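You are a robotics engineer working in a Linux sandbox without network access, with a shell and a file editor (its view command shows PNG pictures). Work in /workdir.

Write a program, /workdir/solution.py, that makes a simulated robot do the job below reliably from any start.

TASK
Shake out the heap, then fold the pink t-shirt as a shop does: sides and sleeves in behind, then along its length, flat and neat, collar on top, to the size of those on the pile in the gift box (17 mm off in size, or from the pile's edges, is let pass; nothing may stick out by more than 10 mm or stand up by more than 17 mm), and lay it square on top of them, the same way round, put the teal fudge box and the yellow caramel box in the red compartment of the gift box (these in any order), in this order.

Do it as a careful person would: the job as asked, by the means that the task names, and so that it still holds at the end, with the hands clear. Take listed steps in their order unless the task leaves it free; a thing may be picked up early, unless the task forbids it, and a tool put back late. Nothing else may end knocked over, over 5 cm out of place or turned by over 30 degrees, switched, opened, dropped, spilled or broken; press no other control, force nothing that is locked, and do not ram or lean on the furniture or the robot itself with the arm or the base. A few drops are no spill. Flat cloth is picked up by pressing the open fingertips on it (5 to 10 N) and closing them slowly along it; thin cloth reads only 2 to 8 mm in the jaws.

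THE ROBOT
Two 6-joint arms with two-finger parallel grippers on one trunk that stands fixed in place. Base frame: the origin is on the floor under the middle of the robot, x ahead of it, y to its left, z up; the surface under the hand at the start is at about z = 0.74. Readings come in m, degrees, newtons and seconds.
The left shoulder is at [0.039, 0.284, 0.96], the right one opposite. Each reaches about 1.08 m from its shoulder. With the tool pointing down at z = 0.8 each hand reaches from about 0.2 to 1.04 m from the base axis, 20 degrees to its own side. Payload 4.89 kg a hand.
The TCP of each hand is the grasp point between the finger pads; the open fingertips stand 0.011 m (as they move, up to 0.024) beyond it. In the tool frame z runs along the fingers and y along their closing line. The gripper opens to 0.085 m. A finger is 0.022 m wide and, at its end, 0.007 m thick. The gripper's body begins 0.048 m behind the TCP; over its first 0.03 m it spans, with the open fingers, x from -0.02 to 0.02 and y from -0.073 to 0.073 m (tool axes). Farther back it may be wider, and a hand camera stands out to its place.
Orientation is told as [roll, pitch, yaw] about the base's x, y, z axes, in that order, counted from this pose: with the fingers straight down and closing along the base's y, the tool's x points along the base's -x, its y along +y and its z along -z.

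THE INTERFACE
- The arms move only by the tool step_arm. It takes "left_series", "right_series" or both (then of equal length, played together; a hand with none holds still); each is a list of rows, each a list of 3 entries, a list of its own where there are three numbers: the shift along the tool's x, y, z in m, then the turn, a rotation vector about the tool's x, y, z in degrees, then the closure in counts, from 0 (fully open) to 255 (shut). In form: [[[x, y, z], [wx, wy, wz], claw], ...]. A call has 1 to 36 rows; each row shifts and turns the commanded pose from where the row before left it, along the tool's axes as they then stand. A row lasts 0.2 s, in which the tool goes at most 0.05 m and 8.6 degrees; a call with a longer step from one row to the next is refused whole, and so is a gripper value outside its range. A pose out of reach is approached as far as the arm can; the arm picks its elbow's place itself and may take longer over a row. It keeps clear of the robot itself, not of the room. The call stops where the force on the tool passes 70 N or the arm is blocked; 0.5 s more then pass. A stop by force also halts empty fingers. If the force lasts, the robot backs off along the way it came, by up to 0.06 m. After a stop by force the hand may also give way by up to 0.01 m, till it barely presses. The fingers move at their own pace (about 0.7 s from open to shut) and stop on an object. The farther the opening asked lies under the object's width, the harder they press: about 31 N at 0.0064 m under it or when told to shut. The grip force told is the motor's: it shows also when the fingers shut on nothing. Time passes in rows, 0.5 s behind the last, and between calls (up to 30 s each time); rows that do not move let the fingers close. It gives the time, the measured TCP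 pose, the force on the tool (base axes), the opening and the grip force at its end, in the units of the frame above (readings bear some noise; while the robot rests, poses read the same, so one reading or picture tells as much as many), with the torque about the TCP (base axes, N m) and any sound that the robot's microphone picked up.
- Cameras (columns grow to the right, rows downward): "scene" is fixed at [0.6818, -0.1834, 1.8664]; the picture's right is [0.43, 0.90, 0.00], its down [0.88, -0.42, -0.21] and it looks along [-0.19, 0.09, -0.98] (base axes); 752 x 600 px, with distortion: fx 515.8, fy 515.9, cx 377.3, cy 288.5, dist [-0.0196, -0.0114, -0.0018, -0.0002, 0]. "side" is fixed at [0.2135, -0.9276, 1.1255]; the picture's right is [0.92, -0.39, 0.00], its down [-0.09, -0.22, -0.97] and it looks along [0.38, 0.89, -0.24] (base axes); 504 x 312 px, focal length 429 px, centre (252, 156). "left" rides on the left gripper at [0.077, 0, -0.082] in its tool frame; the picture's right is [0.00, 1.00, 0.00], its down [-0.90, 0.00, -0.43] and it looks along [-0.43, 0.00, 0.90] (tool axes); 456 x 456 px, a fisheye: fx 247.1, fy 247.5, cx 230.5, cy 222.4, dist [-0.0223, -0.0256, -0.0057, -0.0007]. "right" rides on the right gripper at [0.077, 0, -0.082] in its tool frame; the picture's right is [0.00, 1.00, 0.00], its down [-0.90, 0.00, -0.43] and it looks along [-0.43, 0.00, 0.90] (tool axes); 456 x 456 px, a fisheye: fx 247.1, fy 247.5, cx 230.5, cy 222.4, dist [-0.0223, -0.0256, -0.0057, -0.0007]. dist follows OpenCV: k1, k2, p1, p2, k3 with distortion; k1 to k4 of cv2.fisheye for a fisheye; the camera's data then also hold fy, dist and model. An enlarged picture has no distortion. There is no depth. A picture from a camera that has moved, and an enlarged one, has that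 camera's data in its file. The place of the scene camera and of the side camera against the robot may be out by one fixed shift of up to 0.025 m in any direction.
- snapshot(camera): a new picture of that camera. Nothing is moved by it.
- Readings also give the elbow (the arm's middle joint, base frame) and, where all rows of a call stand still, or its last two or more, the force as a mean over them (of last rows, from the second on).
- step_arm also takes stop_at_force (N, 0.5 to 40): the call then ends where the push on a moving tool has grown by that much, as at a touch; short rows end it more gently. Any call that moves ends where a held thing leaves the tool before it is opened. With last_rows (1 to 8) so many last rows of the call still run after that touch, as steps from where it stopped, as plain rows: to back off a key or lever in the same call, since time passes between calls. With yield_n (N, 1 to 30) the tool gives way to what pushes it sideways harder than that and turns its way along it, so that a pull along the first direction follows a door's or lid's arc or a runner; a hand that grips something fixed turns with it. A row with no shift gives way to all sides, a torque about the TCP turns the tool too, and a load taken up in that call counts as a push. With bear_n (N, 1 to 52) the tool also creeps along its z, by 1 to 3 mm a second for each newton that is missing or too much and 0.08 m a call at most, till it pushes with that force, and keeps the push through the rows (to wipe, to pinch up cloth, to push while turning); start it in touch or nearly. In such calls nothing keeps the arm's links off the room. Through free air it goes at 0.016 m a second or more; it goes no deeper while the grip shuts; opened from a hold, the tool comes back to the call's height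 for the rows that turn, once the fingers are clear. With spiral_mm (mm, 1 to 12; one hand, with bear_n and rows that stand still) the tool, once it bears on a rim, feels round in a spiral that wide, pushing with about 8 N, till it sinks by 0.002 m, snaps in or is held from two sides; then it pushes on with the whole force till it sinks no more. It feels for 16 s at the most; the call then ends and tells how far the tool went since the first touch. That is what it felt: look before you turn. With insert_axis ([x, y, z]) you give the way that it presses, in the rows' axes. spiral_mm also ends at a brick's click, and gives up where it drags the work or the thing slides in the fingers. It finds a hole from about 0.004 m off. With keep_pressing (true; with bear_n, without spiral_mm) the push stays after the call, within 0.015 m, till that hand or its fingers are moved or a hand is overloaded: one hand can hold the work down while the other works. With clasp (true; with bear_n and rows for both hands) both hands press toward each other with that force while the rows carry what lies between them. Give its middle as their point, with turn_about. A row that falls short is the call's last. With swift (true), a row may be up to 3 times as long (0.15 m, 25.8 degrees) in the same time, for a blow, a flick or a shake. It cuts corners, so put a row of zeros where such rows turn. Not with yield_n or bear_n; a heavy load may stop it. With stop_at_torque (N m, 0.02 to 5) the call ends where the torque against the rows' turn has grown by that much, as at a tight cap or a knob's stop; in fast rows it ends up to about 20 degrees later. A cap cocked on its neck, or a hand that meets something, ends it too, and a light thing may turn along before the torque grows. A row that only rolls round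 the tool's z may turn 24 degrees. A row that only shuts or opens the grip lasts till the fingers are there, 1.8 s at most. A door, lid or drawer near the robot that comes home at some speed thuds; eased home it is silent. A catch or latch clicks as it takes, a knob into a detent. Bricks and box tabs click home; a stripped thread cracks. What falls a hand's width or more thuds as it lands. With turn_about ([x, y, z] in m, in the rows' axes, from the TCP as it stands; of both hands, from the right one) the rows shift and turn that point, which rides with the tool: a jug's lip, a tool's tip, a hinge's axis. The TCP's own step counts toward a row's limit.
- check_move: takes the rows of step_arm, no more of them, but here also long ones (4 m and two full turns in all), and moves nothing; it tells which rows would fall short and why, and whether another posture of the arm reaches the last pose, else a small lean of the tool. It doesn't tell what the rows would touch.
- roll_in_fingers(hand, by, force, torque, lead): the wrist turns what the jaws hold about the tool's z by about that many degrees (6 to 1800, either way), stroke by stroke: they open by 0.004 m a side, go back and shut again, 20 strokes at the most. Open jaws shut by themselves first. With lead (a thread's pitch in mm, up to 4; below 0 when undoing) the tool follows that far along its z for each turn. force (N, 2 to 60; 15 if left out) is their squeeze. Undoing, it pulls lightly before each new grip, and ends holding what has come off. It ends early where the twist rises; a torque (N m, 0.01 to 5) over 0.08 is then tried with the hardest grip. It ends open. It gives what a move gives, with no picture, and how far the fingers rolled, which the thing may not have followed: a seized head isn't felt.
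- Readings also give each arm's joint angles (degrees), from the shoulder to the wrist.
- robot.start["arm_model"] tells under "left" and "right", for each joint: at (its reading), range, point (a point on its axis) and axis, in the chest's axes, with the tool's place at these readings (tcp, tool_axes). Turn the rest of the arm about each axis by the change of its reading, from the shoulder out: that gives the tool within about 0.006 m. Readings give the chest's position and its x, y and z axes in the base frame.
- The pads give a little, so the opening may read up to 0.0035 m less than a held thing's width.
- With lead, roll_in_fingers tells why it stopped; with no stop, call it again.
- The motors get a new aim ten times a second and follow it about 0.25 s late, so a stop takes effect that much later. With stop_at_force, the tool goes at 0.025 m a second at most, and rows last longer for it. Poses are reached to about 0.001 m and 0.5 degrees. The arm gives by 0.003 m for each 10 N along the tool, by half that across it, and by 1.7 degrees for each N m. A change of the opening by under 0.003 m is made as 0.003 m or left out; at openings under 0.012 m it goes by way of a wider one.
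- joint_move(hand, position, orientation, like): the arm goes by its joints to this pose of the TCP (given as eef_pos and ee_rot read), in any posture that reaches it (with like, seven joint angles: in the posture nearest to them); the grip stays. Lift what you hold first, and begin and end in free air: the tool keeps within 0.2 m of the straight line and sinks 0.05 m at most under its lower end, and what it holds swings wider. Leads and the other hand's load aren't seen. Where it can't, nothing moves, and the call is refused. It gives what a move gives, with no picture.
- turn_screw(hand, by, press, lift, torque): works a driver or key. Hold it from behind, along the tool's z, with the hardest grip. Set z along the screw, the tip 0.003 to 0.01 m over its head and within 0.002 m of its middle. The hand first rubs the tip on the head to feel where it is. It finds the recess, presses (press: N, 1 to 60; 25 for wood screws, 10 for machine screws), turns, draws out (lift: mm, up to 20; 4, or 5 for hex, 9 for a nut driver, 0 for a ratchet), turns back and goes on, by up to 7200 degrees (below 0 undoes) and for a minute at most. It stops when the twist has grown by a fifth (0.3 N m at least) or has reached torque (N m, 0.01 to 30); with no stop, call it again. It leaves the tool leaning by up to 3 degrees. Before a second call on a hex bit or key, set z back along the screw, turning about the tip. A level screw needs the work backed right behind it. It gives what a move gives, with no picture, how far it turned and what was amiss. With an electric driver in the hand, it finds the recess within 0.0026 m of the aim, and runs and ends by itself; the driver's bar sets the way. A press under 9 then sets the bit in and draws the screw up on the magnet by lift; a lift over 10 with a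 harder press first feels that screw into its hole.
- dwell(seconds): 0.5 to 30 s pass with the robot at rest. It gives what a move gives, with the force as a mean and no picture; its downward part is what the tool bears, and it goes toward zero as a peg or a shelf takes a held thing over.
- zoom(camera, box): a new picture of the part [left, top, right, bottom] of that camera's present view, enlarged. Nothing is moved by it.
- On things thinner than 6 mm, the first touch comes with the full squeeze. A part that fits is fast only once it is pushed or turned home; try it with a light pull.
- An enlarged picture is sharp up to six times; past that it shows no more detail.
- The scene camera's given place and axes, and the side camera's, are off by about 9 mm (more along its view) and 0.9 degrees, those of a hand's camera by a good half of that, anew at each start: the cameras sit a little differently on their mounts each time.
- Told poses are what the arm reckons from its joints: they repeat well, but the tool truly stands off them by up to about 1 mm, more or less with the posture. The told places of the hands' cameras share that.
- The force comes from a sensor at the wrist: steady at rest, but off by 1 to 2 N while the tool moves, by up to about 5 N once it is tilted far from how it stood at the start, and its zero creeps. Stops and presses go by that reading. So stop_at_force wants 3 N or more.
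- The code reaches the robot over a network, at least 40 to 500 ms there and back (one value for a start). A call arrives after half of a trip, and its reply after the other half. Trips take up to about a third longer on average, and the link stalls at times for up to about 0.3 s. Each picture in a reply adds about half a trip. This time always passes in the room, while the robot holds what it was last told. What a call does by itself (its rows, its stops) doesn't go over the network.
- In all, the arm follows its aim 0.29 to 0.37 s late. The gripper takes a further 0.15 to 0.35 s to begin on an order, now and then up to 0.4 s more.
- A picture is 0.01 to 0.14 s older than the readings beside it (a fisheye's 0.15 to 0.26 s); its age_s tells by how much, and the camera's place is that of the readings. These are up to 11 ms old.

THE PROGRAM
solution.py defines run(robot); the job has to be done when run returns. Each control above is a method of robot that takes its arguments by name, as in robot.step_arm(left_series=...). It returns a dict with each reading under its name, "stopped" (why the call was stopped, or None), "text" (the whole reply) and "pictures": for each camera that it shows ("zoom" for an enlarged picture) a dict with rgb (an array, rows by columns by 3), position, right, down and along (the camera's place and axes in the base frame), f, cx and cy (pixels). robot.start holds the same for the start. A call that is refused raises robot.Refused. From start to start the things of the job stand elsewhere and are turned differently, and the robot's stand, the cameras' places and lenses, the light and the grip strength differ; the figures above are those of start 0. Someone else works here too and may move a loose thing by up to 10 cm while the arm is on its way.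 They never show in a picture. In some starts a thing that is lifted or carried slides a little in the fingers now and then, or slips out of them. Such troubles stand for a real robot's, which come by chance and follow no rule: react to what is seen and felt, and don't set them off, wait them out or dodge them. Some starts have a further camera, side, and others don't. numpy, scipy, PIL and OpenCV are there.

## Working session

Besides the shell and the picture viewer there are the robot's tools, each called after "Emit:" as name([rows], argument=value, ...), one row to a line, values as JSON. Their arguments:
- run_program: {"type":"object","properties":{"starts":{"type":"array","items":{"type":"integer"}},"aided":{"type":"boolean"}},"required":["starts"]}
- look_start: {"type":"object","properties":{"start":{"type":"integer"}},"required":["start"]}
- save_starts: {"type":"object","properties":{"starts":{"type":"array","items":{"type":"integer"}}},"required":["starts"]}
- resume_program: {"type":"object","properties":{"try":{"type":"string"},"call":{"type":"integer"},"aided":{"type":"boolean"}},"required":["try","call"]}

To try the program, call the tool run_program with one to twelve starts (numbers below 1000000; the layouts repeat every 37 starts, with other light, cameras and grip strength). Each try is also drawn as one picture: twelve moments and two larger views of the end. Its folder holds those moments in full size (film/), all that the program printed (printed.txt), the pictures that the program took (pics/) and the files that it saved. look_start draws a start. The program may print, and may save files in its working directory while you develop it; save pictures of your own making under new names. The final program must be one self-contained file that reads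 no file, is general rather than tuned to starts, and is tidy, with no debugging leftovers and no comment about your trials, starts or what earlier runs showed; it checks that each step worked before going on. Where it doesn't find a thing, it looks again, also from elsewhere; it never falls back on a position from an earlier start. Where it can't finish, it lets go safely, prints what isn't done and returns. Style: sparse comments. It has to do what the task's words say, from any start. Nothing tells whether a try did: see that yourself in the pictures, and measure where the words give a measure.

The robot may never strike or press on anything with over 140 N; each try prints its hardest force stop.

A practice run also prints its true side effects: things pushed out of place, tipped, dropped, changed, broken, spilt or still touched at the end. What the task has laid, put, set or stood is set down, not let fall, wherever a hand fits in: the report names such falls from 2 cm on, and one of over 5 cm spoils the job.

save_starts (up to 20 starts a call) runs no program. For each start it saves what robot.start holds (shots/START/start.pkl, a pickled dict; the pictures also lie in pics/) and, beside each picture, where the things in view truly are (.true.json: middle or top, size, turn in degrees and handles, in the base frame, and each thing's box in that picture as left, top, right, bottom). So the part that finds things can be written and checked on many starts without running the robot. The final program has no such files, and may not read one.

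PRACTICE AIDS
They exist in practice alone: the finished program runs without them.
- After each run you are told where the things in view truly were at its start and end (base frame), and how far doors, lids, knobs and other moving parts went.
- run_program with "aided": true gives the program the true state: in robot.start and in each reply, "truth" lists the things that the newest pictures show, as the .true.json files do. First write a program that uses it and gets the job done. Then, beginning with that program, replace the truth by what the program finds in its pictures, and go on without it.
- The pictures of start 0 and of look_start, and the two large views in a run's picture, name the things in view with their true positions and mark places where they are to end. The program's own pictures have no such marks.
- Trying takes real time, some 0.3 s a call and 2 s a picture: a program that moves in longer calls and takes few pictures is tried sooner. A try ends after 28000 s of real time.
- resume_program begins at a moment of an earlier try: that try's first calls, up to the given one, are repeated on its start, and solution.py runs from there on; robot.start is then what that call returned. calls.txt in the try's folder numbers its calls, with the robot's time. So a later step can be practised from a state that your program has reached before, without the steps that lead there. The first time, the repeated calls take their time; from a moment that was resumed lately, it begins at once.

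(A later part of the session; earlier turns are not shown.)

```bash
cd /workdir && ls -la . src dev && cat src/10_motion.py
```

```text
.:
total 60
drwxr-xr-x  9 agent agent  4096 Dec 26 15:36 .
drwxr-xr-x 22 root  root   4096 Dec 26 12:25 ..
drwxr-xr-x  2 agent agent  4096 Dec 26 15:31 dev
drwxr-xr-x  2 agent agent  4096 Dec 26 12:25 pics
drwxr-xr-x 53 agent agent  4096 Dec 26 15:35 runs
drwxr-xr-x 22 agent agent  4096 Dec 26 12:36 shots
-rw-r--r--  1 agent agent 23382 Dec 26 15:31 solution.py
drwxr-xr-x  2 agent agent  4096 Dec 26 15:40 src
drwxr-xr-x  3 agent agent  4096 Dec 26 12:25 start0
drwxr-xr-x  2 agent agent  4096 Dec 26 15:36 views

dev:
total 2880
drwxr-xr-x 2 agent agent   4096 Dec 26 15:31 .
drwxr-xr-x 9 agent agent   4096 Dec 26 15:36 ..
-rw-r--r-- 1 agent agent   5630 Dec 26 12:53 base0.py
-rw-r--r-- 1 agent agent   1767 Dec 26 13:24 dbg.py
-rw-r--r-- 1 agent agent    794 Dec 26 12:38 e1.py
-rw-r--r-- 1 agent agent   2923 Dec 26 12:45 e2.py
-rw-r--r-- 1 agent agent   2580 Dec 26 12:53 e3.py
-rw-r--r-- 1 agent agent   1994 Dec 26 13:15 e4.py
-rw-r--r-- 1 agent agent   3570 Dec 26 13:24 e5.py
-rw-r--r-- 1 agent agent   7736 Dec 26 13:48 e6.py
-rw-r--r-- 1 agent agent  10503 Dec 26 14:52 e7.py
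-rw-r--r-- 1 agent agent   2997 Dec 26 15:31 e8.py
-rw-r--r-- 1 agent agent   1688 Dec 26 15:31 fake.py
-rw-r--r-- 1 agent agent   5807 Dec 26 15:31 known.py
-rw-r--r-- 1 agent agent    636 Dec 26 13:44 lib.py
-rw-r--r-- 1 agent agent 584190 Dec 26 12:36 m0.jpg
-rw-r--r-- 1 agent agent 533914 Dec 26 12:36 m12.jpg
-rw-r--r-- 1 agent agent 193905 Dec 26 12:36 m18.jpg
-rw-r--r-- 1 agent agent 527081 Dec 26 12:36 m6.jpg
-rw-r--r-- 1 agent agent    533 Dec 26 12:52 mont.py
-rw-r--r-- 1 agent agent 399360 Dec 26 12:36 side.jpg
-rw-r--r-- 1 agent agent 218982 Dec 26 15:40 v.jpg
-rw-r--r-- 1 agent agent 385946 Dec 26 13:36 v2.jpg
-rw-r--r-- 1 agent agent   1819 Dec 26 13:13 viz.py

src:
total 32
drwxr-xr-x 2 agent agent 4096 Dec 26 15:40 .
drwxr-xr-x 9 agent agent 4096 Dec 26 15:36 ..
-rw-r--r-- 1 agent agent 8958 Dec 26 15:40 10_motion.py
-rw-r--r-- 1 agent agent 6833 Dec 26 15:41 20_vision.py
-rw-r--r-- 1 agent agent 4016 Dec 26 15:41 30_finding.py
import time

import cv2
import numpy as np
from scipy import ndimage, optimize
from scipy.spatial import cKDTree
from scipy.spatial.transform import Rotation

HANDS = ("left", "right")
UP = np.array([0.0, 0.0, 1.0])
TOOL_DOWN = np.diag([-1.0, 1.0, -1.0])
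SHUT = 255
STRETCHED = 0.806

TABLE = 0.74
BOARD_TOP, BOX_FLOOR, PILE_TOP = TABLE + 0.008, TABLE + 0.012, TABLE + 0.052
SWEET_HEIGHT = 0.024


def unit(v):
    v = np.asarray(v, float)
    return v / (np.linalg.norm(v) + 1e-12)


def norm(v):
    return float(np.linalg.norm(v))


def bearing(v):
    return float(np.degrees(np.arctan2(v[1], v[0])))


def heading(deg):
    return np.array([np.cos(np.radians(deg)), np.sin(np.radians(deg))])


def perp(v):
    return np.array([-v[1], v[0]])


def wrap(deg, period=360.0):
    return (deg + period / 2) % period - period / 2


def claw_for(opening):
    return int(np.clip(round(SHUT * (1 - opening / 0.0852)), 0, SHUT))


def tip_length(opening):
    return 0.0239 - 2.5 * max(opening - 0.012, 0.0) ** 2


def orientation(yaw, lean):
    """Tool axes for a yaw and a lean: the way, and by how many degrees, the fingers point off the vertical."""
    tilt = Rotation.from_rotvec([lean[1], -lean[0], 0.0], degrees=True)
    return (tilt * Rotation.from_euler("z", yaw, degrees=True)).as_matrix() @ TOOL_DOWN


class Pose:
    """A waypoint; what is None stays as it is."""

    def __init__(self, p=None, yaw=None, lean=None, claw=None):
        self.p = None if p is None else np.array(p, float)
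        self.lean = None if lean is None else np.array(lean, float)
        self.yaw, self.claw = yaw, claw

    def after(self, other):
        pairs = zip((self.p, self.yaw, self.lean, self.claw), (other.p, other.yaw, other.lean, other.claw))
        return Pose(*(old if new is None else new for new, old in pairs))


class Arms:
    def __init__(self, robot):
        self.robot = robot
        self.now = robot.start
        self.claw = {h: SHUT if self.now[h + "_grasp_force"] > 5 else claw_for(self.opening(h)) for h in HANDS}
        self.base = {"left": np.array([0.06, 0.42, 0.96]), "right": np.array([0.06, -0.42, 0.96])}

    def position(self, hand):
        return np.array(self.now[hand + "_eef_pos"])

    def axes(self, hand):
        return Rotation.from_euler("xyz", self.now[hand + "_ee_rot"], degrees=True).as_matrix() @ TOOL_DOWN

    def force(self, hand):
        return np.array(self.now[hand + "_ft_force"])

    def opening(self, hand):
        return self.now[hand + "_opening"]

    def arm_bearing(self, hand, p):
        d = p[:2] - self.base[hand][:2]
        offset = np.degrees(np.arcsin(min(1.0, 0.134 / max(norm(d), 1e-6))))
        return bearing(d) + (offset if hand == "left" else -offset)

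    def pose(self, hand):
        p, axes = self.position(hand), self.axes(hand)
        lean = unit(axes[:2, 2]) * np.degrees(np.arccos(np.clip(-axes[2, 2], -1, 1)))
        yaw = bearing((orientation(0, lean) @ TOOL_DOWN).T @ -axes[:, 0])
        middle = self.arm_bearing(hand, p - 0.242 * axes[:, 2])
        return Pose(p, middle + wrap(yaw - middle), lean, self.claw[hand])

    def wrist(self, hand, p, along):
        """The wrist's three joints, from the tool back to the forearm's end, and the step from the arm's plane inward."""
        last = p - 0.242 * along
        across = np.append(perp(heading(self.arm_bearing(hand, last))), 0.0)
        inward = across * (-0.134 if hand == "left" else 0.134)
        middle = last - 0.1 * unit(np.cross(along, across))
        return last, middle, middle - inward, inward

    def span(self, hand, p, lean):
        """Distance from shoulder to wrist that a pose asks of the arm."""
        return norm(self.wrist(hand, p, orientation(0, lean)[:, 2])[2] - self.base[hand])

    def body(self, hand, p, axes):
        """Balls (x, y, z, radius) that cover an arm."""
        last, middle, first, inward = self.wrist(hand, p, axes[:, 2])
        base = self.base[hand]
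        span = min(norm(first - base), 0.816)
        way = unit(first - base)
        foot = (0.425 ** 2 - 0.392 ** 2 + span ** 2) / (2 * span)
        elbow = base + foot * way + np.sqrt(max(0.425 ** 2 - foot ** 2, 0.0)) * unit(UP - way[2] * way)
        x, y, z = axes.T
        links = [(base + inward, elbow + inward, 0.06), (elbow + 1.1 * inward, elbow, 0.068), (elbow, first, 0.048),
                 (first, middle, 0.05), (middle, last + 0.2 * (last - middle), 0.048),
                 (last - 0.02 * z, p - 0.085 * z, 0.045), (p - 0.06 * z - 0.055 * y, p - 0.06 * z + 0.055 * y, 0.024),
                 (p - 0.09 * z, p - 0.09 * z + 0.077 * x, 0.026), (p - 0.02 * y, p + 0.02 * y, 0.02)]
        steps = np.linspace(0, 1, 9)[:, None]
        return np.vstack([np.c_[a + steps * (b - a), np.full(len(steps), r)] for a, b, r in links])

    def gap(self, tools):
        """The least room between the two arms, for a place and axes of each tool."""
        a, b = (self.body(h, *tools[h]) for h in HANDS)
        return float((np.linalg.norm(a[:, None, :3] - b[None, :, :3], axis=-1) - a[:, None, 3] - b[None, :, 3]).min())

    def reaching(self, hand, p, lean=(0.0, 0.0)):
        """The lean nearest to the given one with which the arm reaches p."""
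        lean = np.array(lean, float)
        if self.span(hand, p, lean) <= STRETCHED:
            return lean
        far = 80.0 * unit(p[:2] - self.base[hand][:2])
        low, high = 0.0, 1.0
        for _ in range(9):
            mid = (low + high) / 2
            low, high = (low, mid) if self.span(hand, p, lean + mid * (far - lean)) <= STRETCHED else (mid, high)
        return lean + high * (far - lean)

    def rows(self, ways, step, turn):
        at = {h: self.pose(h) for h in ways}
        state = {h: (self.position(h) - self.give(h), self.axes(h)) for h in ways}
        series = {h: [] for h in ways}
        for i in range(max(len(w) for w in ways.values())):
            goal = {h: w[i].after(at[h]) if i < len(w) else at[h] for h, w in ways.items()}
            ends = {h: [self.reaching(h, q.p, q.lean) for q in (at[h], goal[h])] for h in ways}
            count = max(max(norm(goal[h].p - at[h].p) / step,
                            np.hypot(goal[h].yaw - at[h].yaw, norm(ends[h][1] - ends[h][0])) / turn) for h in ways)
            count = max(1, int(np.ceil(count - 1e-6)))
            for k in range(1, count + 1):
                t, targets = k / count, {}
                for h in ways:
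                    p = at[h].p + t * (goal[h].p - at[h].p)
                    lean = self.reaching(h, p, ends[h][0] + t * (ends[h][1] - ends[h][0]))
                    targets[h] = (p, orientation(at[h].yaw + t * (goal[h].yaw - at[h].yaw), lean))
                self.append_rows(series, state, targets, {h: goal[h].claw for h in ways}, max(step, 0.048), max(turn, 8.2))
            at = goal
        return series

    @staticmethod
    def append_rows(series, state, targets, claws, longest, widest):
        turns = {h: Rotation.from_matrix(state[h][1].T @ axes) for h, (_, axes) in targets.items()}
        parts = max(max(norm(p - state[h][0]) / longest, np.degrees(turns[h].magnitude()) / widest)
                    for h, (p, _) in targets.items())
        parts = max(1, int(np.ceil(parts - 0.03)))
        for h, (p, _) in targets.items():
            shift, turn = (p - state[h][0]) / parts, turns[h].as_rotvec(degrees=True) / parts
            for _ in range(parts):
                here, axes = state[h]
                series[h].append([(axes.T @ shift).tolist(), turn.tolist(), int(claws[h])])
                state[h] = (here + shift, axes @ Rotation.from_rotvec(turn, degrees=True).as_matrix())

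    def give(self, hand):
        """How far a push from below holds the tool off its commanded place."""
        push = self.force(hand)[2]
        return UP * 0.0003 * push if push > 3 and self.axes(hand)[2, 2] < -0.8 else np.zeros(3)

    def play(self, series, **options):
        """Runs rows; False where a stop or the reach cut them short."""
        for first in range(0, len(next(iter(series.values()))), 36):
            part = {h: rows[first:first + 36] for h, rows in series.items()}
            self.now = self.robot.step_arm(**{h + "_series": rows for h, rows in part.items()}, **options)
            self.claw.update({h: rows[-1][2] for h, rows in part.items()})
            if self.now["stopped"] or "out of reach" in self.now["text"]:
                return False
        return True

    def go(self, ways, step=0.048, turn=8.0, **options):
        """Leads the hands through their waypoints, in step with each other."""
        ways = {h: w if isinstance(w, list) else [w] for h, w in ways.items()}
        if step > 0.048 or turn > 8.2:
            options["swift"] = True
        return self.play(self.rows(ways, step, turn), **options)

    def work_claws(self, hands, claws, **options):
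        return self.play({h: [[[0, 0, 0], [0, 0, 0], c] for c in claws] for h in hands}, **options)
```

```bash
cd /workdir && cat src/20_vision.py src/30_finding.py
```

```text
class View:
    """A picture with the camera that took it."""

    def __init__(self, picture):
        self.rgb = np.asarray(picture["rgb"])
        self.position = np.array(picture["position"], float)
        self.axes = np.array([picture[k] for k in ("right", "down", "along")], float).T
        self.focal = np.array([picture["f"], picture.get("fy", picture["f"])], float)
        self.centre = np.array([picture["cx"], picture["cy"]], float)
        self.model, self.dist = picture.get("model"), picture.get("dist")

    def project(self, points):
        x, y, z = np.moveaxis((np.asarray(points, float) - self.position) @ self.axes, -1, 0)
        if self.model == "fisheye":
            r = np.hypot(x, y) + 1e-12
            angle = np.minimum(np.arctan2(r, z), 1.3)
            scale = angle * np.polyval([*self.dist[::-1], 1.0], angle ** 2) / r
            return np.stack([x * scale, y * scale], -1) * self.focal + self.centre
        x, y = x / np.maximum(z, 1e-3), y / np.maximum(z, 1e-3)
        if self.dist is not None:
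            k1, k2, p1, p2, k3 = self.dist
            r2 = np.minimum(x * x + y * y, 1.5)
            scale = 1 + r2 * (k1 + r2 * (k2 + r2 * k3))
            x, y = x * scale + 2 * p1 * x * y + p2 * (r2 + 2 * x * x), y * scale + p1 * (r2 + 2 * y * y) + 2 * p2 * x * y
        return np.stack([x, y], -1) * self.focal + self.centre

    def plan(self, grid, z):
        """The picture as seen from straight above, true for what lies at height z; black where it has nothing."""
        at = self.project(grid.points(z)).astype(np.float32)
        return cv2.remap(self.rgb, at[..., 0], at[..., 1], cv2.INTER_LINEAR)

    def tints(self, grid, z):
        """Plans of the log ratios red to green and blue to green, counted from the table's grey, and of brightness."""
        rgb = cv2.GaussianBlur(self.rgb.astype(np.float32), (0, 0), 0.6)
        logs = np.log(rgb + 8.0)
        red, blue, light = logs[..., 0] - logs[..., 1], logs[..., 2] - logs[..., 1], rgb.max(-1)
        grey = (np.abs(red) < 0.12) & (blue > -0.12) & (blue < 0.25) & (light > 80) & (light < 250)
        if grey.sum() > 200:
            red, blue = red - np.median(red[grey]), blue - np.median(blue[grey])
        at = self.project(grid.points(z)).astype(np.float32)
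        return Tints(*(cv2.remap(layer, at[..., 0], at[..., 1], cv2.INTER_LINEAR) for layer in (red, blue, light)))


class Tints:
    def __init__(self, red, blue, light):
        self.red, self.blue, self.light = red, blue, light

    def pink(self):
        washed = (self.light >= 248) & (self.red > 0.08)
        return ((self.red > 0.19) | washed) & (self.red < 0.62) & (self.blue > -0.04) & (self.light > 45)

    def scarlet(self):
        return (self.red > 0.55) & (self.blue > -0.28) & (self.light > 55)

    def pale(self):
        return (np.abs(self.red) < 0.17) & (self.blue > -0.24) & (self.light > 85)

    def teal(self):
        return (self.red < -0.25) & (self.light > 60)

    def yellow(self):
        return (self.blue + self.red < -0.3) & (self.red < 0.35) & (self.light > 120)


class Grid:
    """A map of the table: rows run against the heading, columns to its right."""

    def __init__(self, centre, half, cell, yaw=0.0):
        self.centre, self.cell = np.array(centre[:2], float), cell
        self.shape = tuple(int(round(2 * h / cell)) + 1 for h in np.broadcast_to(half, 2))
        self.axes = -np.array([perp(heading(yaw)), heading(yaw)])
        self.middle = (np.array(self.shape[::-1]) - 1) / 2

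    def place(self, pixels):
        return self.centre + (np.asarray(pixels, float) - self.middle) @ self.axes * self.cell

    def pixel(self, places):
        return (np.asarray(places, float)[..., :2] - self.centre) @ self.axes.T / self.cell + self.middle

    def points(self, z):
        rows, columns = np.mgrid[:self.shape[0], :self.shape[1]]
        return np.dstack([self.place(np.dstack([columns, rows])), np.broadcast_to(z, self.shape)])

    def disc(self, radius):
        size = 2 * max(1, int(round(radius / self.cell))) + 1
        return cv2.getStructuringElement(cv2.MORPH_ELLIPSE, (size, size))

    def opened(self, mask, radius):
        return cv2.morphologyEx(mask.astype(np.uint8), cv2.MORPH_OPEN, self.disc(radius)) > 0

    def closed(self, mask, radius):
        return cv2.morphologyEx(mask.astype(np.uint8), cv2.MORPH_CLOSE, self.disc(radius)) > 0

    def grown(self, mask, radius):
        return cv2.dilate(mask.astype(np.uint8), self.disc(radius)) > 0

    def blobs(self, mask, least, most=np.inf):
        """The connected parts with an area in that range, largest first, their holes filled."""
        labels = ndimage.label(mask)[0]
        areas = np.bincount(labels.ravel())[1:] * self.cell ** 2
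        return [ndimage.binary_fill_holes(labels == i + 1) for i in np.argsort(-areas) if least <= areas[i] <= most]

    def centroid(self, mask):
        return self.place(ndimage.center_of_mass(mask)[::-1])

    def outline(self, mask):
        contours = cv2.findContours(mask.astype(np.uint8), cv2.RETR_EXTERNAL, cv2.CHAIN_APPROX_NONE)[0]
        return self.place(max(contours, key=cv2.contourArea)[:, 0])


class Frame:
    """A place and heading on the table: u runs along the heading, v to its left."""

    def __init__(self, origin, yaw, length=0.0, width=0.0):
        self.origin, self.yaw, self.length, self.width = np.array(origin[:2], float), yaw, length, width
        self.along, self.left = heading(yaw), perp(heading(yaw))

    def at(self, u, v=0.0):
        return self.origin + u * self.along + v * self.left

    def of(self, places):
        return (np.asarray(places)[..., :2] - self.origin) @ np.array([self.along, self.left]).T


def rectangle(points, facing):
    """The least rectangle round the points; its long side heads within a quarter turn of facing."""
    centre, (length, width), yaw = cv2.minAreaRect((points * 1000).astype(np.float32))
    if width > length:
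        length, width, yaw = width, length, yaw + 90
    return Frame(np.array(centre) / 1000, facing + wrap(yaw - facing, 180), length / 1000, width / 1000)


def squared(outline, frame, band=(-0.35, 0.3)):
    """The frame turned onto the outline's midline within a band of its length, and set round the outline."""
    for _ in range(2):
        u, v = frame.of(outline).T
        stations = np.linspace(*band, 12) * np.ptp(u) + (u.min() + u.max()) / 2
        middles = [(v[near].min() + v[near].max()) / 2 for near in np.abs(u - stations[:, None]) < 0.004]
        frame = Frame(frame.origin, frame.yaw + np.degrees(np.arctan(np.polyfit(stations, middles, 1)[0])))
    low, high = frame.of(outline).min(0), frame.of(outline).max(0)
    return Frame(frame.at(*(low + high) / 2), frame.yaw, *(high - low))


def farthest(points, way):
    return points[np.argmax(points @ way)]


def find_cloth(view, around, half, cell=0.001, z=TABLE + 0.005):
    """The outline of the pink shirt, or None."""
    grid = Grid(around, half, cell)
    blobs = grid.blobs(grid.opened(view.tints(grid, z).pink(), 0.004), 0.008)
    return grid.outline(blobs[0]) if blobs else None


def find_pile(view, around, half, cell=0.001):
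    """The top shirt of the pile: a pale rectangle round a red print."""
    grid = Grid(around, half, cell)
    tints = view.tints(grid, PILE_TOP)
    pale = grid.opened(tints.pale(), 0.004)
    for top in grid.blobs(pale, 0.025, 0.055):
        pile = rectangle(grid.outline(top), 0.0)
        printed = (top & tints.scarlet()).sum() * cell ** 2 > 0.001
        if printed and top.sum() * cell ** 2 > 0.85 * pile.length * pile.width and pile.length < 1.5 * pile.width:
            return squared(grid.outline(top), pile)
    return None


def find_compartment(view, pile, z=BOX_FLOOR):
    """The long red floor beside the pile, heading to the pile's left."""
    grid = Grid(pile.origin, 0.3, 0.001)
    red = grid.opened(view.tints(grid, z).scarlet(), 0.004)
    for blob in grid.blobs(red, 0.006, 0.025):
        floor = rectangle(grid.outline(blob), pile.yaw + 90)
        if floor.length > 3 * floor.width and floor.length > 0.8 * pile.width:
            return floor
    return None


def find_table_edge(view, pile):
    """The table's near edge to the right of the gift box, heading into the table; None where it isn't seen."""
    best, edge = 0.45, None
    for yaw in pile.yaw + np.arange(-14, 14.1, 1.0):
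        grid = Grid(pile.at(-0.3, -0.42), (0.16, 0.2), 0.004, yaw)
        tints = view.tints(grid, TABLE)
        seen = tints.light > 12
        floor = np.where(tints.light < 70, 1.0, np.clip((-tints.blue - 0.06) / 0.1, 0, 1))
        rise = ((floor[2:] - floor[:-2]) * (seen[2:] & seen[:-2])).mean(1)
        rise = np.convolve(rise, [0.25, 0.5, 0.25], "same")
        if rise.max() > best:
            best, edge = rise.max(), Frame(grid.place([grid.middle[0], np.argmax(rise) + 1]), yaw)
    return edge


def find_cuff(outline):
    """The square-ended tab that sticks out of a heap: a frame at the middle of its end, heading outward."""
    tree = cKDTree(outline)
    inside = outline.mean(0)
    best = (np.inf, None)
    for width in (0.068, 0.074, 0.08):
        end = [(0.0, v) for v in np.linspace(-0.45, 0.45, 9) * width]
        sides = [(-u, side * width / 2) for u in (0.008, 0.016) for side in (1, -1)]
        for first in outline[::3]:
            for second in outline[np.abs(np.linalg.norm(outline - first, axis=1) - 0.8 * width) < 0.0007]:
                tab = Frame((first + second) / 2, bearing(second - first) - 90, width=width)
                if tab.along @ unit(tab.origin - inside) > 0.6:
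                    shape = tab.origin + np.array(end + sides) @ np.array([tab.along, tab.left])
                    misfit = np.sqrt(np.mean(tree.query(shape)[0] ** 2))
                    best = min(best, (misfit, tab), key=lambda found: found[0])
    return best


def find_sweet(view, around, half, colour, z):
    """The lid of a sweet box, its top at height z."""
    grid = Grid(around, half, 0.0007)
    tints = view.tints(grid, z)
    for blob in grid.blobs(grid.closed(grid.opened(getattr(tints, colour)(), 0.0007), 0.011), 0.0013, 0.0045):
        lid = rectangle(grid.outline(blob), 90.0)
        if 1.5 < lid.length / lid.width < 2.7:
            return lid
    return None


def shift_between(first, second, around, half, z):
    """How far the things round a place lie in the second view from where they lie in the first."""
    grid = Grid(around, half, 0.001)
    plans = [cv2.GaussianBlur(view.tints(grid, z).red.clip(0, 0.6), (0, 0), 1.5) for view in (first, second)]
    margin = 35
    match = cv2.matchTemplate(plans[1], plans[0][margin:-margin, margin:-margin], cv2.TM_CCOEFF_NORMED)
    _, quality, _, best = cv2.minMaxLoc(match)
    return (np.array(best) - margin) @ grid.axes * grid.cell if quality > 0.85 else None
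```

```bash
cd /workdir && cat dev/e7.py dev/dbg.py dev/lib.py dev/fake.py; head -c 2500 dev/known.py
```

```text
def run(robot):
    robot=Spy(robot); A=Arms(robot); sc=robot.start['pictures']['scene']; sd=robot.start['pictures'].get('side')
    idx=which(sc); K=KNOWN[idx]; cp=K['comp']
    var={1:0,7:1,5:2,9:3,19:4,11:5}[idx]; LOG('var',var)
    a=cp['yaw']+90; f=heading(a); l=perp(f); bc=np.array(cp['top'][:2])+0.104*f; Z=(0,0)
    P=lambda xy,z: np.array([xy[0],xy[1],0.74+z]); C=lambda u,v: bc+u*f+v*l; W=lambda u,v,z: P(C(u,v),z)
    _rows=A.rows
    def rows(ways,step,turn):
        s=_rows(ways,step,turn); st={h:[A.position(h),A.axes(h)] for h in HANDS}; g=9
        for i in range(len(next(iter(s.values())))):
            for h in s:
                st[h]=[st[h][0]+st[h][1]@s[h][i][0],st[h][1]@Rotation.from_rotvec(s[h][i][1],degrees=True).as_matrix()]
            g=min(g,A.gap(st))
        LOG('  gap',round(g,3)); assert g>-0.01; return s
    A.rows=rows
    def tip(xy,z,yaw,lean,op=0.004):
        ax=orientation(yaw,lean); return P(xy,z+0.011*abs(ax[2,0])+(op/2+0.005)*abs(ax[2,1]))-tip_length(op)*ax[:,2]
    def pinch(g,op=0.04,z=0.003,claws=(255,),n=7,high=0.1):
        ways={}
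        for h,(xy,yaw,lean) in g.items():
            lean=A.reaching(h,P(xy,0.03),lean); tp=lambda z: tip(xy,z,yaw,lean,op)
            ways[h]=[Pose(tp(high),yaw,lean,claw_for(op)),Pose(tp(z+0.03)),Pose(tp(z+0.008)),Pose(tp(z))]
        A.go({h:w[0] for h,w in ways.items()},step=0.09,turn=18); A.go({h:w[1:] for h,w in ways.items()}); A.work_claws(list(g),list(claws),bear_n=n)
    seq=lambda hs:{h:[x[h] for x in hs] for h in hs[0]}
    def extra_views(p,half):
        for name,c in (('scene',sc),('side',sd)):
            v=View(c); u=v.project(p); r=half*c['f']/norm(p-v.position); H,Wd=v.rgb.shape[:2]; ry=r*(0.6 if name=='side' else 0.9)
            box=[int(x) for x in (max(0,u[0]-r),max(0,u[1]-ry),min(Wd,u[0]+r),min(H,u[1]+ry))]
            if box[2]-box[0]>30 and box[3]-box[1]>30:
                cv2.imwrite(f'{name}_{robot.n:03d}.png',robot.zoom(camera=name,box=box)['pictures']['zoom']['rgb'][:,:,::-1])
    def look(c,name,ways=None,hand='right',z=0.745,h=0.42,half=0.3,box=[70,0,390,320]):
        w=ways or {k:[] for k in HANDS}
        if hand=='right':
            w['right'].append(Pose(P(c+0.04*f,h),a,Z,0)); w['left'].append(Pose(W(-0.05,0.0,0.3),a,Z))
        else:
            w['left'].append(Pose(P(c+0.04*f,h),a,Z,0)); w['right'].append(Pose([0.45,-0.55,1.1],0,Z))
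        A.go(w,step=0.09,turn=18)
        v=View(robot.zoom(camera=hand,box=box)['pictures']['zoom']); g=Grid(c,half+0.03,0.001,a); im=v.plan(g,z)
        o=outline(opened(pink(im),2),g); cv2.imwrite(f'plan_{name}.png',im[:,:,::-1]); extra_views(np.append(c,z),half)
        return o
    def release(op=0.04,back=0.03):
        return {h:[Pose(claw=claw_for(op)),Pose(A.position(h)-back*A.axes(h)[:,2]),Pose(A.position(h)-back*A.axes(h)[:,2]+0.1*UP)] for h in HANDS}
    far=lambda o,d:o[np.argmax(o@d)]
    near_yaw=lambda y,to: to+wrap(y-to,180)
    # 1: one cuff
    T=robot.th('pink')
    cA=np.array(T['own_corners'][2][:2]); cB=np.array(T['own_corners'][3][:2]); ab=bearing(cA-cB)
    dA=heading(ab-38.3-120); side=heading(ab-38.3+152)
    pinch({'right':(cA+0.012*dA-0.005*side,wrap(bearing(dA)+180),Z)},high=0.14)
    top=W(0.08,-0.38,0.62); p0=A.position('right')
    A.go({'right':[Pose(p0+0.2*UP),Pose(top,a-90,Z),Pose(top-0.1*UP),Pose(top),Pose(top-0.1*UP),Pose(top),Pose(top-0.1*UP),Pose(top),Pose(),Pose()],'left':[Pose(W(-0.05,0.1,0.3),a)]},turn=14,step=0.101)
    A.go({'right':[Pose(W(0.08,-0.25,0.6)),Pose(W(0.07,-0.28,0.48)),Pose(W(0.02,-0.66,0.08)),Pose(W(0.02,-0.72,0.05))]})
    A.go({'left':Pose(W(0.08,-0.25,0.33),a,Z,0)},step=0.09); robot.zoom(camera='left',box=[70,0,390,320])
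    zoom_at(robot,sc,W(0.05,-0.47,0),0.3); T=robot.th('pink')
    cB=np.array(T['own_corners'][3][:2]); d=unit(np.array(T['neck'][:2])-cB)
    pinch({'left':(cB+0.002*d,bearing(d),Z)})
    # 2: both cuffs
    pl,pr=A.position('left'),A.position('right')
    hold=lambda u,z,s:({'left':Pose(W(u,-0.45+s,z),a-90,Z),'right':Pose(W(u,-0.45-s,z),a-90,Z)})
    A.go(seq([{'left':Pose(pl+0.15*UP),'right':Pose(pr+0.15*UP)},hold(0.02,0.47,0.2)]),step=0.06)
    A.go(hold(0.02,0.47,0.27),stop_at_force=3)
    s=norm(A.position('left')-A.position('right'))/2-0.006; LOG('span',2*s)
    A.go(seq([hold(0.02,0.39,s),hold(0.02,0.49,s),hold(0.02,0.39,s),hold(0.02,0.49,s),hold(0.02,0.49,s)]),step=0.11)
    if var==5: A.go(seq([hold(0.26,0.45,s),hold(0.24,0.38,s),hold(-0.1,0.06,s),hold(-0.17,0.03,s)]))
    else: A.go(seq([hold(-0.14,0.42,s),hold(-0.14,0.36,s),hold(0.17,0.06,s),hold(0.21,0.03,s)]))
    o=look(C(0.03,-0.45),'a',release())
    # 3: hem
    d=f if var==5 else -f
    cl,cr=far(o,d+l),far(o,d-l); n=unit(cl-cr); e=-perp(n); d=e if var==5 else -e; b=bearing(e); LOG('hem',cl,cr,norm(cl-cr))
    g={'left':(cl-0.015*d-0.018*n,b-90,Z),'right':(cr-0.015*d+0.018*n,b-90,Z)}
    pinch(g)
    s=norm(g['left'][0]-g['right'][0])/2+0.001
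    def hold(c,z,ang,tilt=0):
        n=perp(heading(ang)); ln=-tilt*heading(ang)
        return {'left':Pose(P(c+s*n,z),ang-90,ln),'right':Pose(P(c-s*n,z),ang-90,Z)}
    mid=(g['left'][0]+g['right'][0])/2
    if var==5:
        A.go(seq([hold(mid+0.01*d,0.06,b),hold(mid+0.2*f,0.06,a),hold(mid+0.21*f,0.032,a)]))
        look(C(0.12,-0.45),'b',release()); return
    t1=35
    A.go(seq([hold(mid-0.1*d,0.2,b),hold(C(0.02,-0.47),0.5,b),hold(C(0.02,-0.47),0.48,a+45,t1/2),hold(C(0.02,-0.52),0.48,a+90,t1)]),step=0.07,turn=12)
    robot.snapshot(camera='side')
    A.go(seq([hold(C(0.02,-0.58),0.46,a+90,t1),hold(C(0.02,-0.56),0.41,a+90,t1),hold(C(0.02,-0.25),0.09,a+90,10),hold(C(0.02,-0.185),0.03,a+90,0)]))
    o=look(C(0.02,-0.40),'b',release())
    def frame(o):
        d,n=l,-f; cn,cf=far(o,d+n),far(o,d-n); n=unit(cn-cf); d=-perp(n); hem=(cn+cf)/2
        q=np.c_[(o-hem)@d,(o-hem)@n]
        fits=[np.polyfit(q[m,0],q[m,1],1) for m in ((q[:,0]<-0.02)&(q[:,0]>-0.21)&(q[:,1]*sg>0.1) for sg in (1,-1))]
        k=np.mean(fits,0); hem=hem+k[1]*n; d=unit(d+k[0]*n); n=perp(d)
        LOG('flat',cn,cf,norm(cn-cf),'L',-q[:,0].min(),'fits',fits,'tips',q[np.argmax(q[:,1])],q[np.argmin(q[:,1])]); return hem,d,n
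    hem,d,n=frame(o); b=bearing(d)
    S=lambda u,v:hem+u*d+v*n
    half=[0.089,0.089,0.092,0.087,0.089][var]
    for sg in (-1,1):
        out=sg*n
        if sg==1: o=look(C(0.02,-0.40),'c',w)
        hc=far(o,d+out); ct=far(o,out); ext=(ct-hem)@out
        ph=hc-0.022*d-0.014*out; ps=ct-0.02*out
        yaws=[near_yaw(b,a+70),near_yaw(b,a-70)]; l1=[0,40,40,25,45][var]*out; extra=0.016
        if ext<0.21:
            T=robot.th('pink'); cs=[np.array(c[:2]) for c in T['own_corners'][2:]]; c=max(cs,key=lambda c:(c-hem)@out); LOG('sleeve in',ext,T['own_corners'])
            pinch({'right':(c+0.005*out,yaws[1],Z)},z=0.012,n=4)
            A.go({'right':[Pose(P(c+0.03*out,0.08)),Pose(P(S(-0.32,sg*0.18),0.08)),Pose(P(S(-0.325,sg*0.215),0.03))]})
            o=look(C(0.02,-0.40),'b%d'%sg,release()); ct=far(o,out); ps=ct-0.02*out; hc=far(o,d+out); ph=hc-0.022*d-0.014*out
        pinch({'left':(ph,yaws[0],Z),'right':(ps,yaws[1],Z)})
        w={}
        for h,p,y in (('left',ph,yaws[0]),('right',ps,yaws[1])):
            V=(p-hem)@out; D=V-half; De=D-extra-0.004; base=p-D*out; w[h]=[]
            for t in np.linspace(0,1,9)[1:]:
                R=D+(De-D)*min(1,3*t); ln=l1*t; ze=0.008 if h=='left' else (0.01 if sg==-1 else 0.02)
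                w[h].append(Pose(tip(base+R*np.cos(t*np.pi)*out,(0.8*R if h=='right' else R)*np.sin(t*np.pi)+0.004*(1-t)+ze*t,y,ln),y,ln))
        A.go(w,step=0.04); extra_views(P(S(-0.2,0),0),0.3)
        w=release(0.035)
    o=look(C(0.02,-0.40),'d',w)
    if var in(2,4):
        for u in (-0.02,-0.12,-0.21):
            ps={'left':(S(u,0.078),b-90,-15*n),'right':(S(u,-0.078),b+90,15*n)}
            A.go({h:[Pose(tip(p,0.05,y,ln),y,ln,255)] for h,(p,y,ln) in ps.items()},step=0.09,turn=18)
            A.go({h:[Pose(tip(p,0.02,y,ln)),Pose(tip(p,0.006,y,ln)),Pose(tip(p,0.003,y,ln)),Pose(),Pose(),Pose()] for h,(p,y,ln) in ps.items()})
            A.go({h:[Pose(tip(p,0.05,y,ln))] for h,(p,y,ln) in ps.items()})
        o=look(C(0.02,-0.40),'d2',{h:[Pose(A.position(h)+0.1*UP)] for h in HANDS})
    q=np.c_[(o-hem)@d,(o-hem)@n]
    for u in (-0.02,-0.1,-0.2,-0.3,-0.38):
        m=abs(q[:,0]-u)<0.004; LOG('width at',u,q[m,1].min().round(3),q[m,1].max().round(3))
    e=q[abs(q[:,1])<0.08,0].max(); L=e-q[:,0].min(); LOG('L',L,e)
    inn=[0.016,0.016,0.026,0.02,0.016][var]; v=0.06
    g={'left':(S(e-inn,v),b-90,-20*n),'right':(S(e-inn,-v),b+90,20*n)}
    pinch(g,z=0.006,n=10,op=0.045)
    D=L-0.229-inn+0.005; w={}; l1=[0,30,30,30,40][var]
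    for h,(p,y,ln) in g.items():
        base=p-D*d; w[h]=[]
        for t in np.linspace(0,1,11)[1:]:
            R=D-0.028*min(1,2*t); l2=ln+l1*t*d*(1 if h=='right' else 0.0)
            w[h].append(Pose(tip(base+R*np.cos(t*np.pi)*d,0.7*R*np.sin(t*np.pi)+0.008+0.012*t,y,l2),y,l2))
    A.go(w,step=0.045); extra_views(P(S(-0.3,0),0),0.2)
    o=look(S(-0.32,0)+0.04*l,'e',release(),'left',z=0.755,h=0.33,half=0.2)
    q=np.c_[(o-hem)@d,(o-hem)@n]; e=q[:,0].max(); m=(q[:,0]>e-0.08)&(q[:,0]<e-0.03); vc=(q[m,1].min()+q[m,1].max())/2
    LOG('bundle',q.min(0),q.max(0),'fold end',q[m,1].min(),q[m,1].max()); v=[0.065,0.06,0.07,0.065,0.055][var]
    es=[q[abs(q[:,1]-vc-sg*v)<0.01,0].max() for sg in (1,-1)]; op=[0.05,0.06,0.05,0.06,0.05][var]; inn=op/2-0.006
    g={'left':(S(es[0]-inn,vc+v),b-90,-15*n),'right':(S(es[1]-inn,vc-v),b+90,15*n)}
    pinch(g,op=op,z=0.008,n=[10,15,15,10,10][var])
    mid=(g['left'][0]+g['right'][0])/2; s=v+0.002
    def hold(c,z,ang,fw=0):
        n=perp(heading(ang)); r={}
        for h,sg in (('left',1),('right',-1)):
            ln=-15*sg*n+fw*heading(ang); y=ang-90*sg; r[h]=Pose(tip(c+sg*s*n,z,y,ln),y,ln)
        return r
    pile=np.array(K['pile']['centre'][:2]); pa=K['pile']['yaw']+90; Q=lambda u:pile+u*heading(pa)
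    A.go(seq([hold(mid-0.04*d,0.08,b),hold(mid-0.12*d,0.24,b),hold(mid-0.1*d,0.31,b)])); extra_views(P(mid-0.1*d,0.18),0.25)
    A.go(seq([hold((mid+Q(0.1))/2,0.33,(b+pa)/2),hold(Q(0.125),0.32,pa),hold(Q(0.13),0.29,pa),hold(Q(0.13),0.29,pa)])); extra_views(P(Q(0.1),0.18),0.25)
    fw=[0,30,30,30,30][var]
    A.go(seq([hold(Q(0.11),0.25,pa),hold(Q(-0.04),0.11,pa,fw*0.7),hold(Q(-0.092),0.066,pa,fw)]),step=0.035); extra_views(P(Q(0),0.08),0.2)
    w=release(0.035,0.035); w['right'].append(Pose(W(0,-0.3,0.3),a,Z)); w['left'].append(Pose())
    look(pile,'f',w,'left',z=0.81,h=0.33,half=0.2)
    LOG(robot.th('pink'))


_log=open('log.txt','w')
def LOG(*a):
    _log.write(' '.join(str(x) for x in a)+'\n'); _log.flush()
class Spy:
    def __init__(s,r):
        s.r=r; s.start=r.start; s.Refused=r.Refused; s.n=0; s.t0=time.time(); s.T={}; s.keep(r.start)
    def keep(s,o):
        for t in o.get('truth') or []: s.T[t['name']]=t
    def __getattr__(s,name):
        f=getattr(s.r,name)
        def call(**kw):
            o=f(**kw); s.n+=1; s.keep(o)
            n=max([len(v) for k,v in kw.items() if k.endswith('series')]+[0])
            opt={k:v for k,v in kw.items() if not k.endswith('series')}
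            LOG(f"[{s.n}] {name} n={n} {opt} wall {time.time()-s.t0:.0f} t={o.get('time')}")
            for h in HANDS:
                if h+'_series' in kw: LOG('    ',h,o[h+'_eef_pos'],o[h+'_ee_rot'],o[h+'_ft_force'],o[h+'_opening'],o[h+'_grasp_force'])
            for ln in o['text'].split('\n'):
                if ln and not ln.startswith(('left_','right_','time','chest','pictures','left joints allow','right joints allow','truth','taken','stops so far')) and 'f, cx and cy' not in ln: LOG('     >',ln[:200])
            if name=='step_arm' or name=='zoom':
                for t in o.get('truth') or []:
                    if 'pink' in t['name'] and t!=getattr(s,'_l',None): LOG('    T',t['own_corners'],t['neck'],t['lies_open'],t['top_z']); s._l=t
            return o
        return call
    def th(s,k): return next(v for n,v in s.T.items() if k in n)
def zoom_at(robot,c,p,half):
    d=np.asarray(p)-c['position']; z=d@c['along']; u=np.array([c['cx']+c['f']*(d@c['right'])/z,c['cy']+c['f']*(d@c['down'])/z]); r=half*c['f']/z
    return robot.zoom(camera='scene',box=[int(x) for x in (max(0,u[0]-r),max(0,u[1]-r),min(752,u[0]+r),min(600,u[1]+r))])['pictures']['zoom']
import glob,json,pickle,sys,os
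for _f in sorted(glob.glob('/workdir/src/*.py')): exec(open(_f).read())
sys.path.insert(0,'/workdir/dev')
from viz import load
from mont import mont
def start(i): return pickle.load(open(f'/workdir/shots/{i}/start.pkl','rb'))
def truth(i):
    T={}
    for f in glob.glob(f'/workdir/shots/{i}/pics/*.true.json'):
        for t in json.load(open(f))['things']: T[t['name']]=t
    return lambda k: next((v for n,v in T.items() if k in n),None)
def bgr(x): return np.ascontiguousarray(x[:,:,::-1])
def gray(x,lo,hi): return cv2.cvtColor(np.clip((x-lo)/(hi-lo)*255,0,255).astype(np.uint8),cv2.COLOR_GRAY2BGR)
"""Kinematic stand-in for the robot: checks rows and catches crashes before a real try."""
import pickle,json,numpy as np,sys
from scipy.spatial.transform import Rotation as Rot
D=np.diag([-1.,1.,-1.])
class Fake:
    class Refused(Exception): pass
    def __init__(s,i):
        s.start=pickle.load(open(f'/workdir/shots/{i}/start.pkl','rb'))
        s.start['truth']=json.load(open(f'/workdir/shots/{i}/pics/000_scene.true.json'))['things']
        s.o=dict(s.start); s.t=0
    def step_arm(s,**kw):
        o=dict(s.o); o['text']=''; k=3 if kw.get('swift') else 1
        for h in ('left','right'):
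            rows=kw.get(h+'_series')
            if not rows: continue
            assert len(rows)<=36; n=len(rows)
            p=np.array(o[h+'_eef_pos']); R=Rot.from_euler('xyz',o[h+'_ee_rot'],degrees=True).as_matrix()@D
            for d,w,c in rows:
                assert np.linalg.norm(d)<=0.05*k and np.linalg.norm(w)<=8.6*k,(d,w); assert 0<=c<=255
                p=p+R@d; R=R@Rot.from_rotvec(w,degrees=True).as_matrix()
            o[h+'_eef_pos']=p.round(4).tolist(); o[h+'_ee_rot']=Rot.from_matrix(R@D).as_euler('xyz',degrees=True).round(1).tolist()
            o[h+'_opening']=max(0.004,round(0.0852*(1-c/255),4))
        s.t+=n*0.2+1; o['time']=round(s.t,1); s.o=o; return o
    def snapshot(s,camera): return {'text':'','pictures':{camera:s.start['pictures'][camera]}}
    def zoom(s,camera,box): return {'text':'','pictures':{'zoom':s.start['pictures'][camera]}}
    def dwell(s,seconds): return s.o
if __name__=='__main__':
    g={}; exec(open('/workdir/solution.py').read(),g)
    for i in sys.argv[1:]: g['run'](Fake(int(i)))
Fake.check_move=lambda s,**k:{'text':''}

KNOWN={0: {'cam': [0.6818, -0.1834, 1.8664], 'comp': {'top': [0.505, 0.264, 0.752], 'yaw': -94.0}, 'pile': {'centre': [0.668, 0.252, 0.783], 'yaw': -93.0}, 'heap': [0.827, -0.43, 0.772], 'own': [[0.842, -0.508, 0.741], [0.825, -0.437, 0.741], [0.919, -0.368, 0.741], [0.758, -0.495, 0.741]]}, 1: {'cam': [0.0962, 0.0969, 1.7854], 'comp': {'top': [0.399, 0.274, 0.752], 'yaw': -87.0}, 'pile': {'centre': [0.562, 0.281, 0.783], 'yaw': -87.0}, 'heap': [0.726, -0.335, 0.772], 'own': [[0.715, -0.414, 0.741], [0.722, -0.341, 0.741], [0.833, -0.307, 0.741], [0.64, -0.373, 0.741]]}, 2: {'cam': [0.8302, -0.2058, 1.8492], 'comp': {'top': [0.923, 0.212, 0.752], 'yaw': -132.0}, 'pile': {'centre': [1.044, 0.103, 0.783], 'yaw':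 -131.4}, 'heap': [0.613, -0.433, 0.772], 'own': [[0.562, -0.493, 0.741], [0.606, -0.435, 0.741], [0.719, -0.466, 0.741], [0.52, -0.419, 0.741]]}, 3: {'cam': [0.5877, -0.243, 1.8319], 'comp': {'top': [0.46, 0.241, 0.752], 'yaw': -81.0}, 'pile': {'centre': [0.621, 0.266, 0.783], 'yaw': -80.0}, 'heap': [0.744, -0.4, 0.772], 'own': [[0.751, -0.479, 0.741], [0.74, -0.407, 0.741], [0.841, -0.348, 0.741], [0.668, -0.458, 0.741]]}, 4: {'cam': [0.759, -0.4414, 2.1132], 'comp': {'top': [0.454, 0.121, 0.752], 'yaw': -92.0}, 'pile': {'centre': [0.617, 0.113, 0.783], 'yaw': -92.0}, 'heap': [0.765, -0.458, 0.772], 'own': [[0.77, -0.537, 0.741], [0.761, -0.465, 0.741], [0.863, -0.407, 0.741], [0.688, -0.514, 0.741]]}, 5: {'cam': [0.5283, -0.3248, 1.779], 'comp': {'top': [0.406, 0.26, 0.752], 'yaw': -97.0}, 'pile': {'centre': [0.567, 0.239, 0.783], 'yaw': -97.0}, 'heap': [0.696, -0.32, 0.772], 'own': [[0.73, -0.391, 0.741], [0.695, -0.327, 0.741], [0.769, -0.237, 0.741], [0.646, -0.399, 0.741]]}, 6: {'cam': [0.1306, 0.0671, 1.7962], 'comp': {'top': [0.505, 0.201, 0.752], 'yaw': -87.0}, 'pile': {'centre': [0.668, 0.208, 0.783], 'yaw': -87.0}, 'heap': [0.786, -0.467, 0.772], 'own': [[0.776, -0.546, 0.741], [0.782, -0.473, 0.741], [0.893, -0.438, 0.741], [0.7, -0.506, 0.741]]}, 7: {'cam': [0.498, -0.3528, 1.787], 'comp': {'top': [0.459, 0.327, 0.752], 'yaw': -93.0}, 'pile': {'centre': [0.622, 0.318, 0.783], 'yaw': -92.0}, 'heap': [0.742, -0.312, 0.772], 'own': [[0.726, -0.389, 0.741], [0.737, -0.317, 0.741], [0.85, -0.29, 0.741], [0.653, -0.345, 0.741]]}, 8: {'cam': [0.2818, -0.1273, 1.8217], 'comp': {'top': [0.543, 0.219, 0.752], 'yaw': -88.0}, 'pile': {'centre': [0.706, 0.223, 0.783], 'yaw': -88.0}, 'heap': [0.854, -0.403, 0.772], 'own': [[0.889, -0.474, 0.741], [0.
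```

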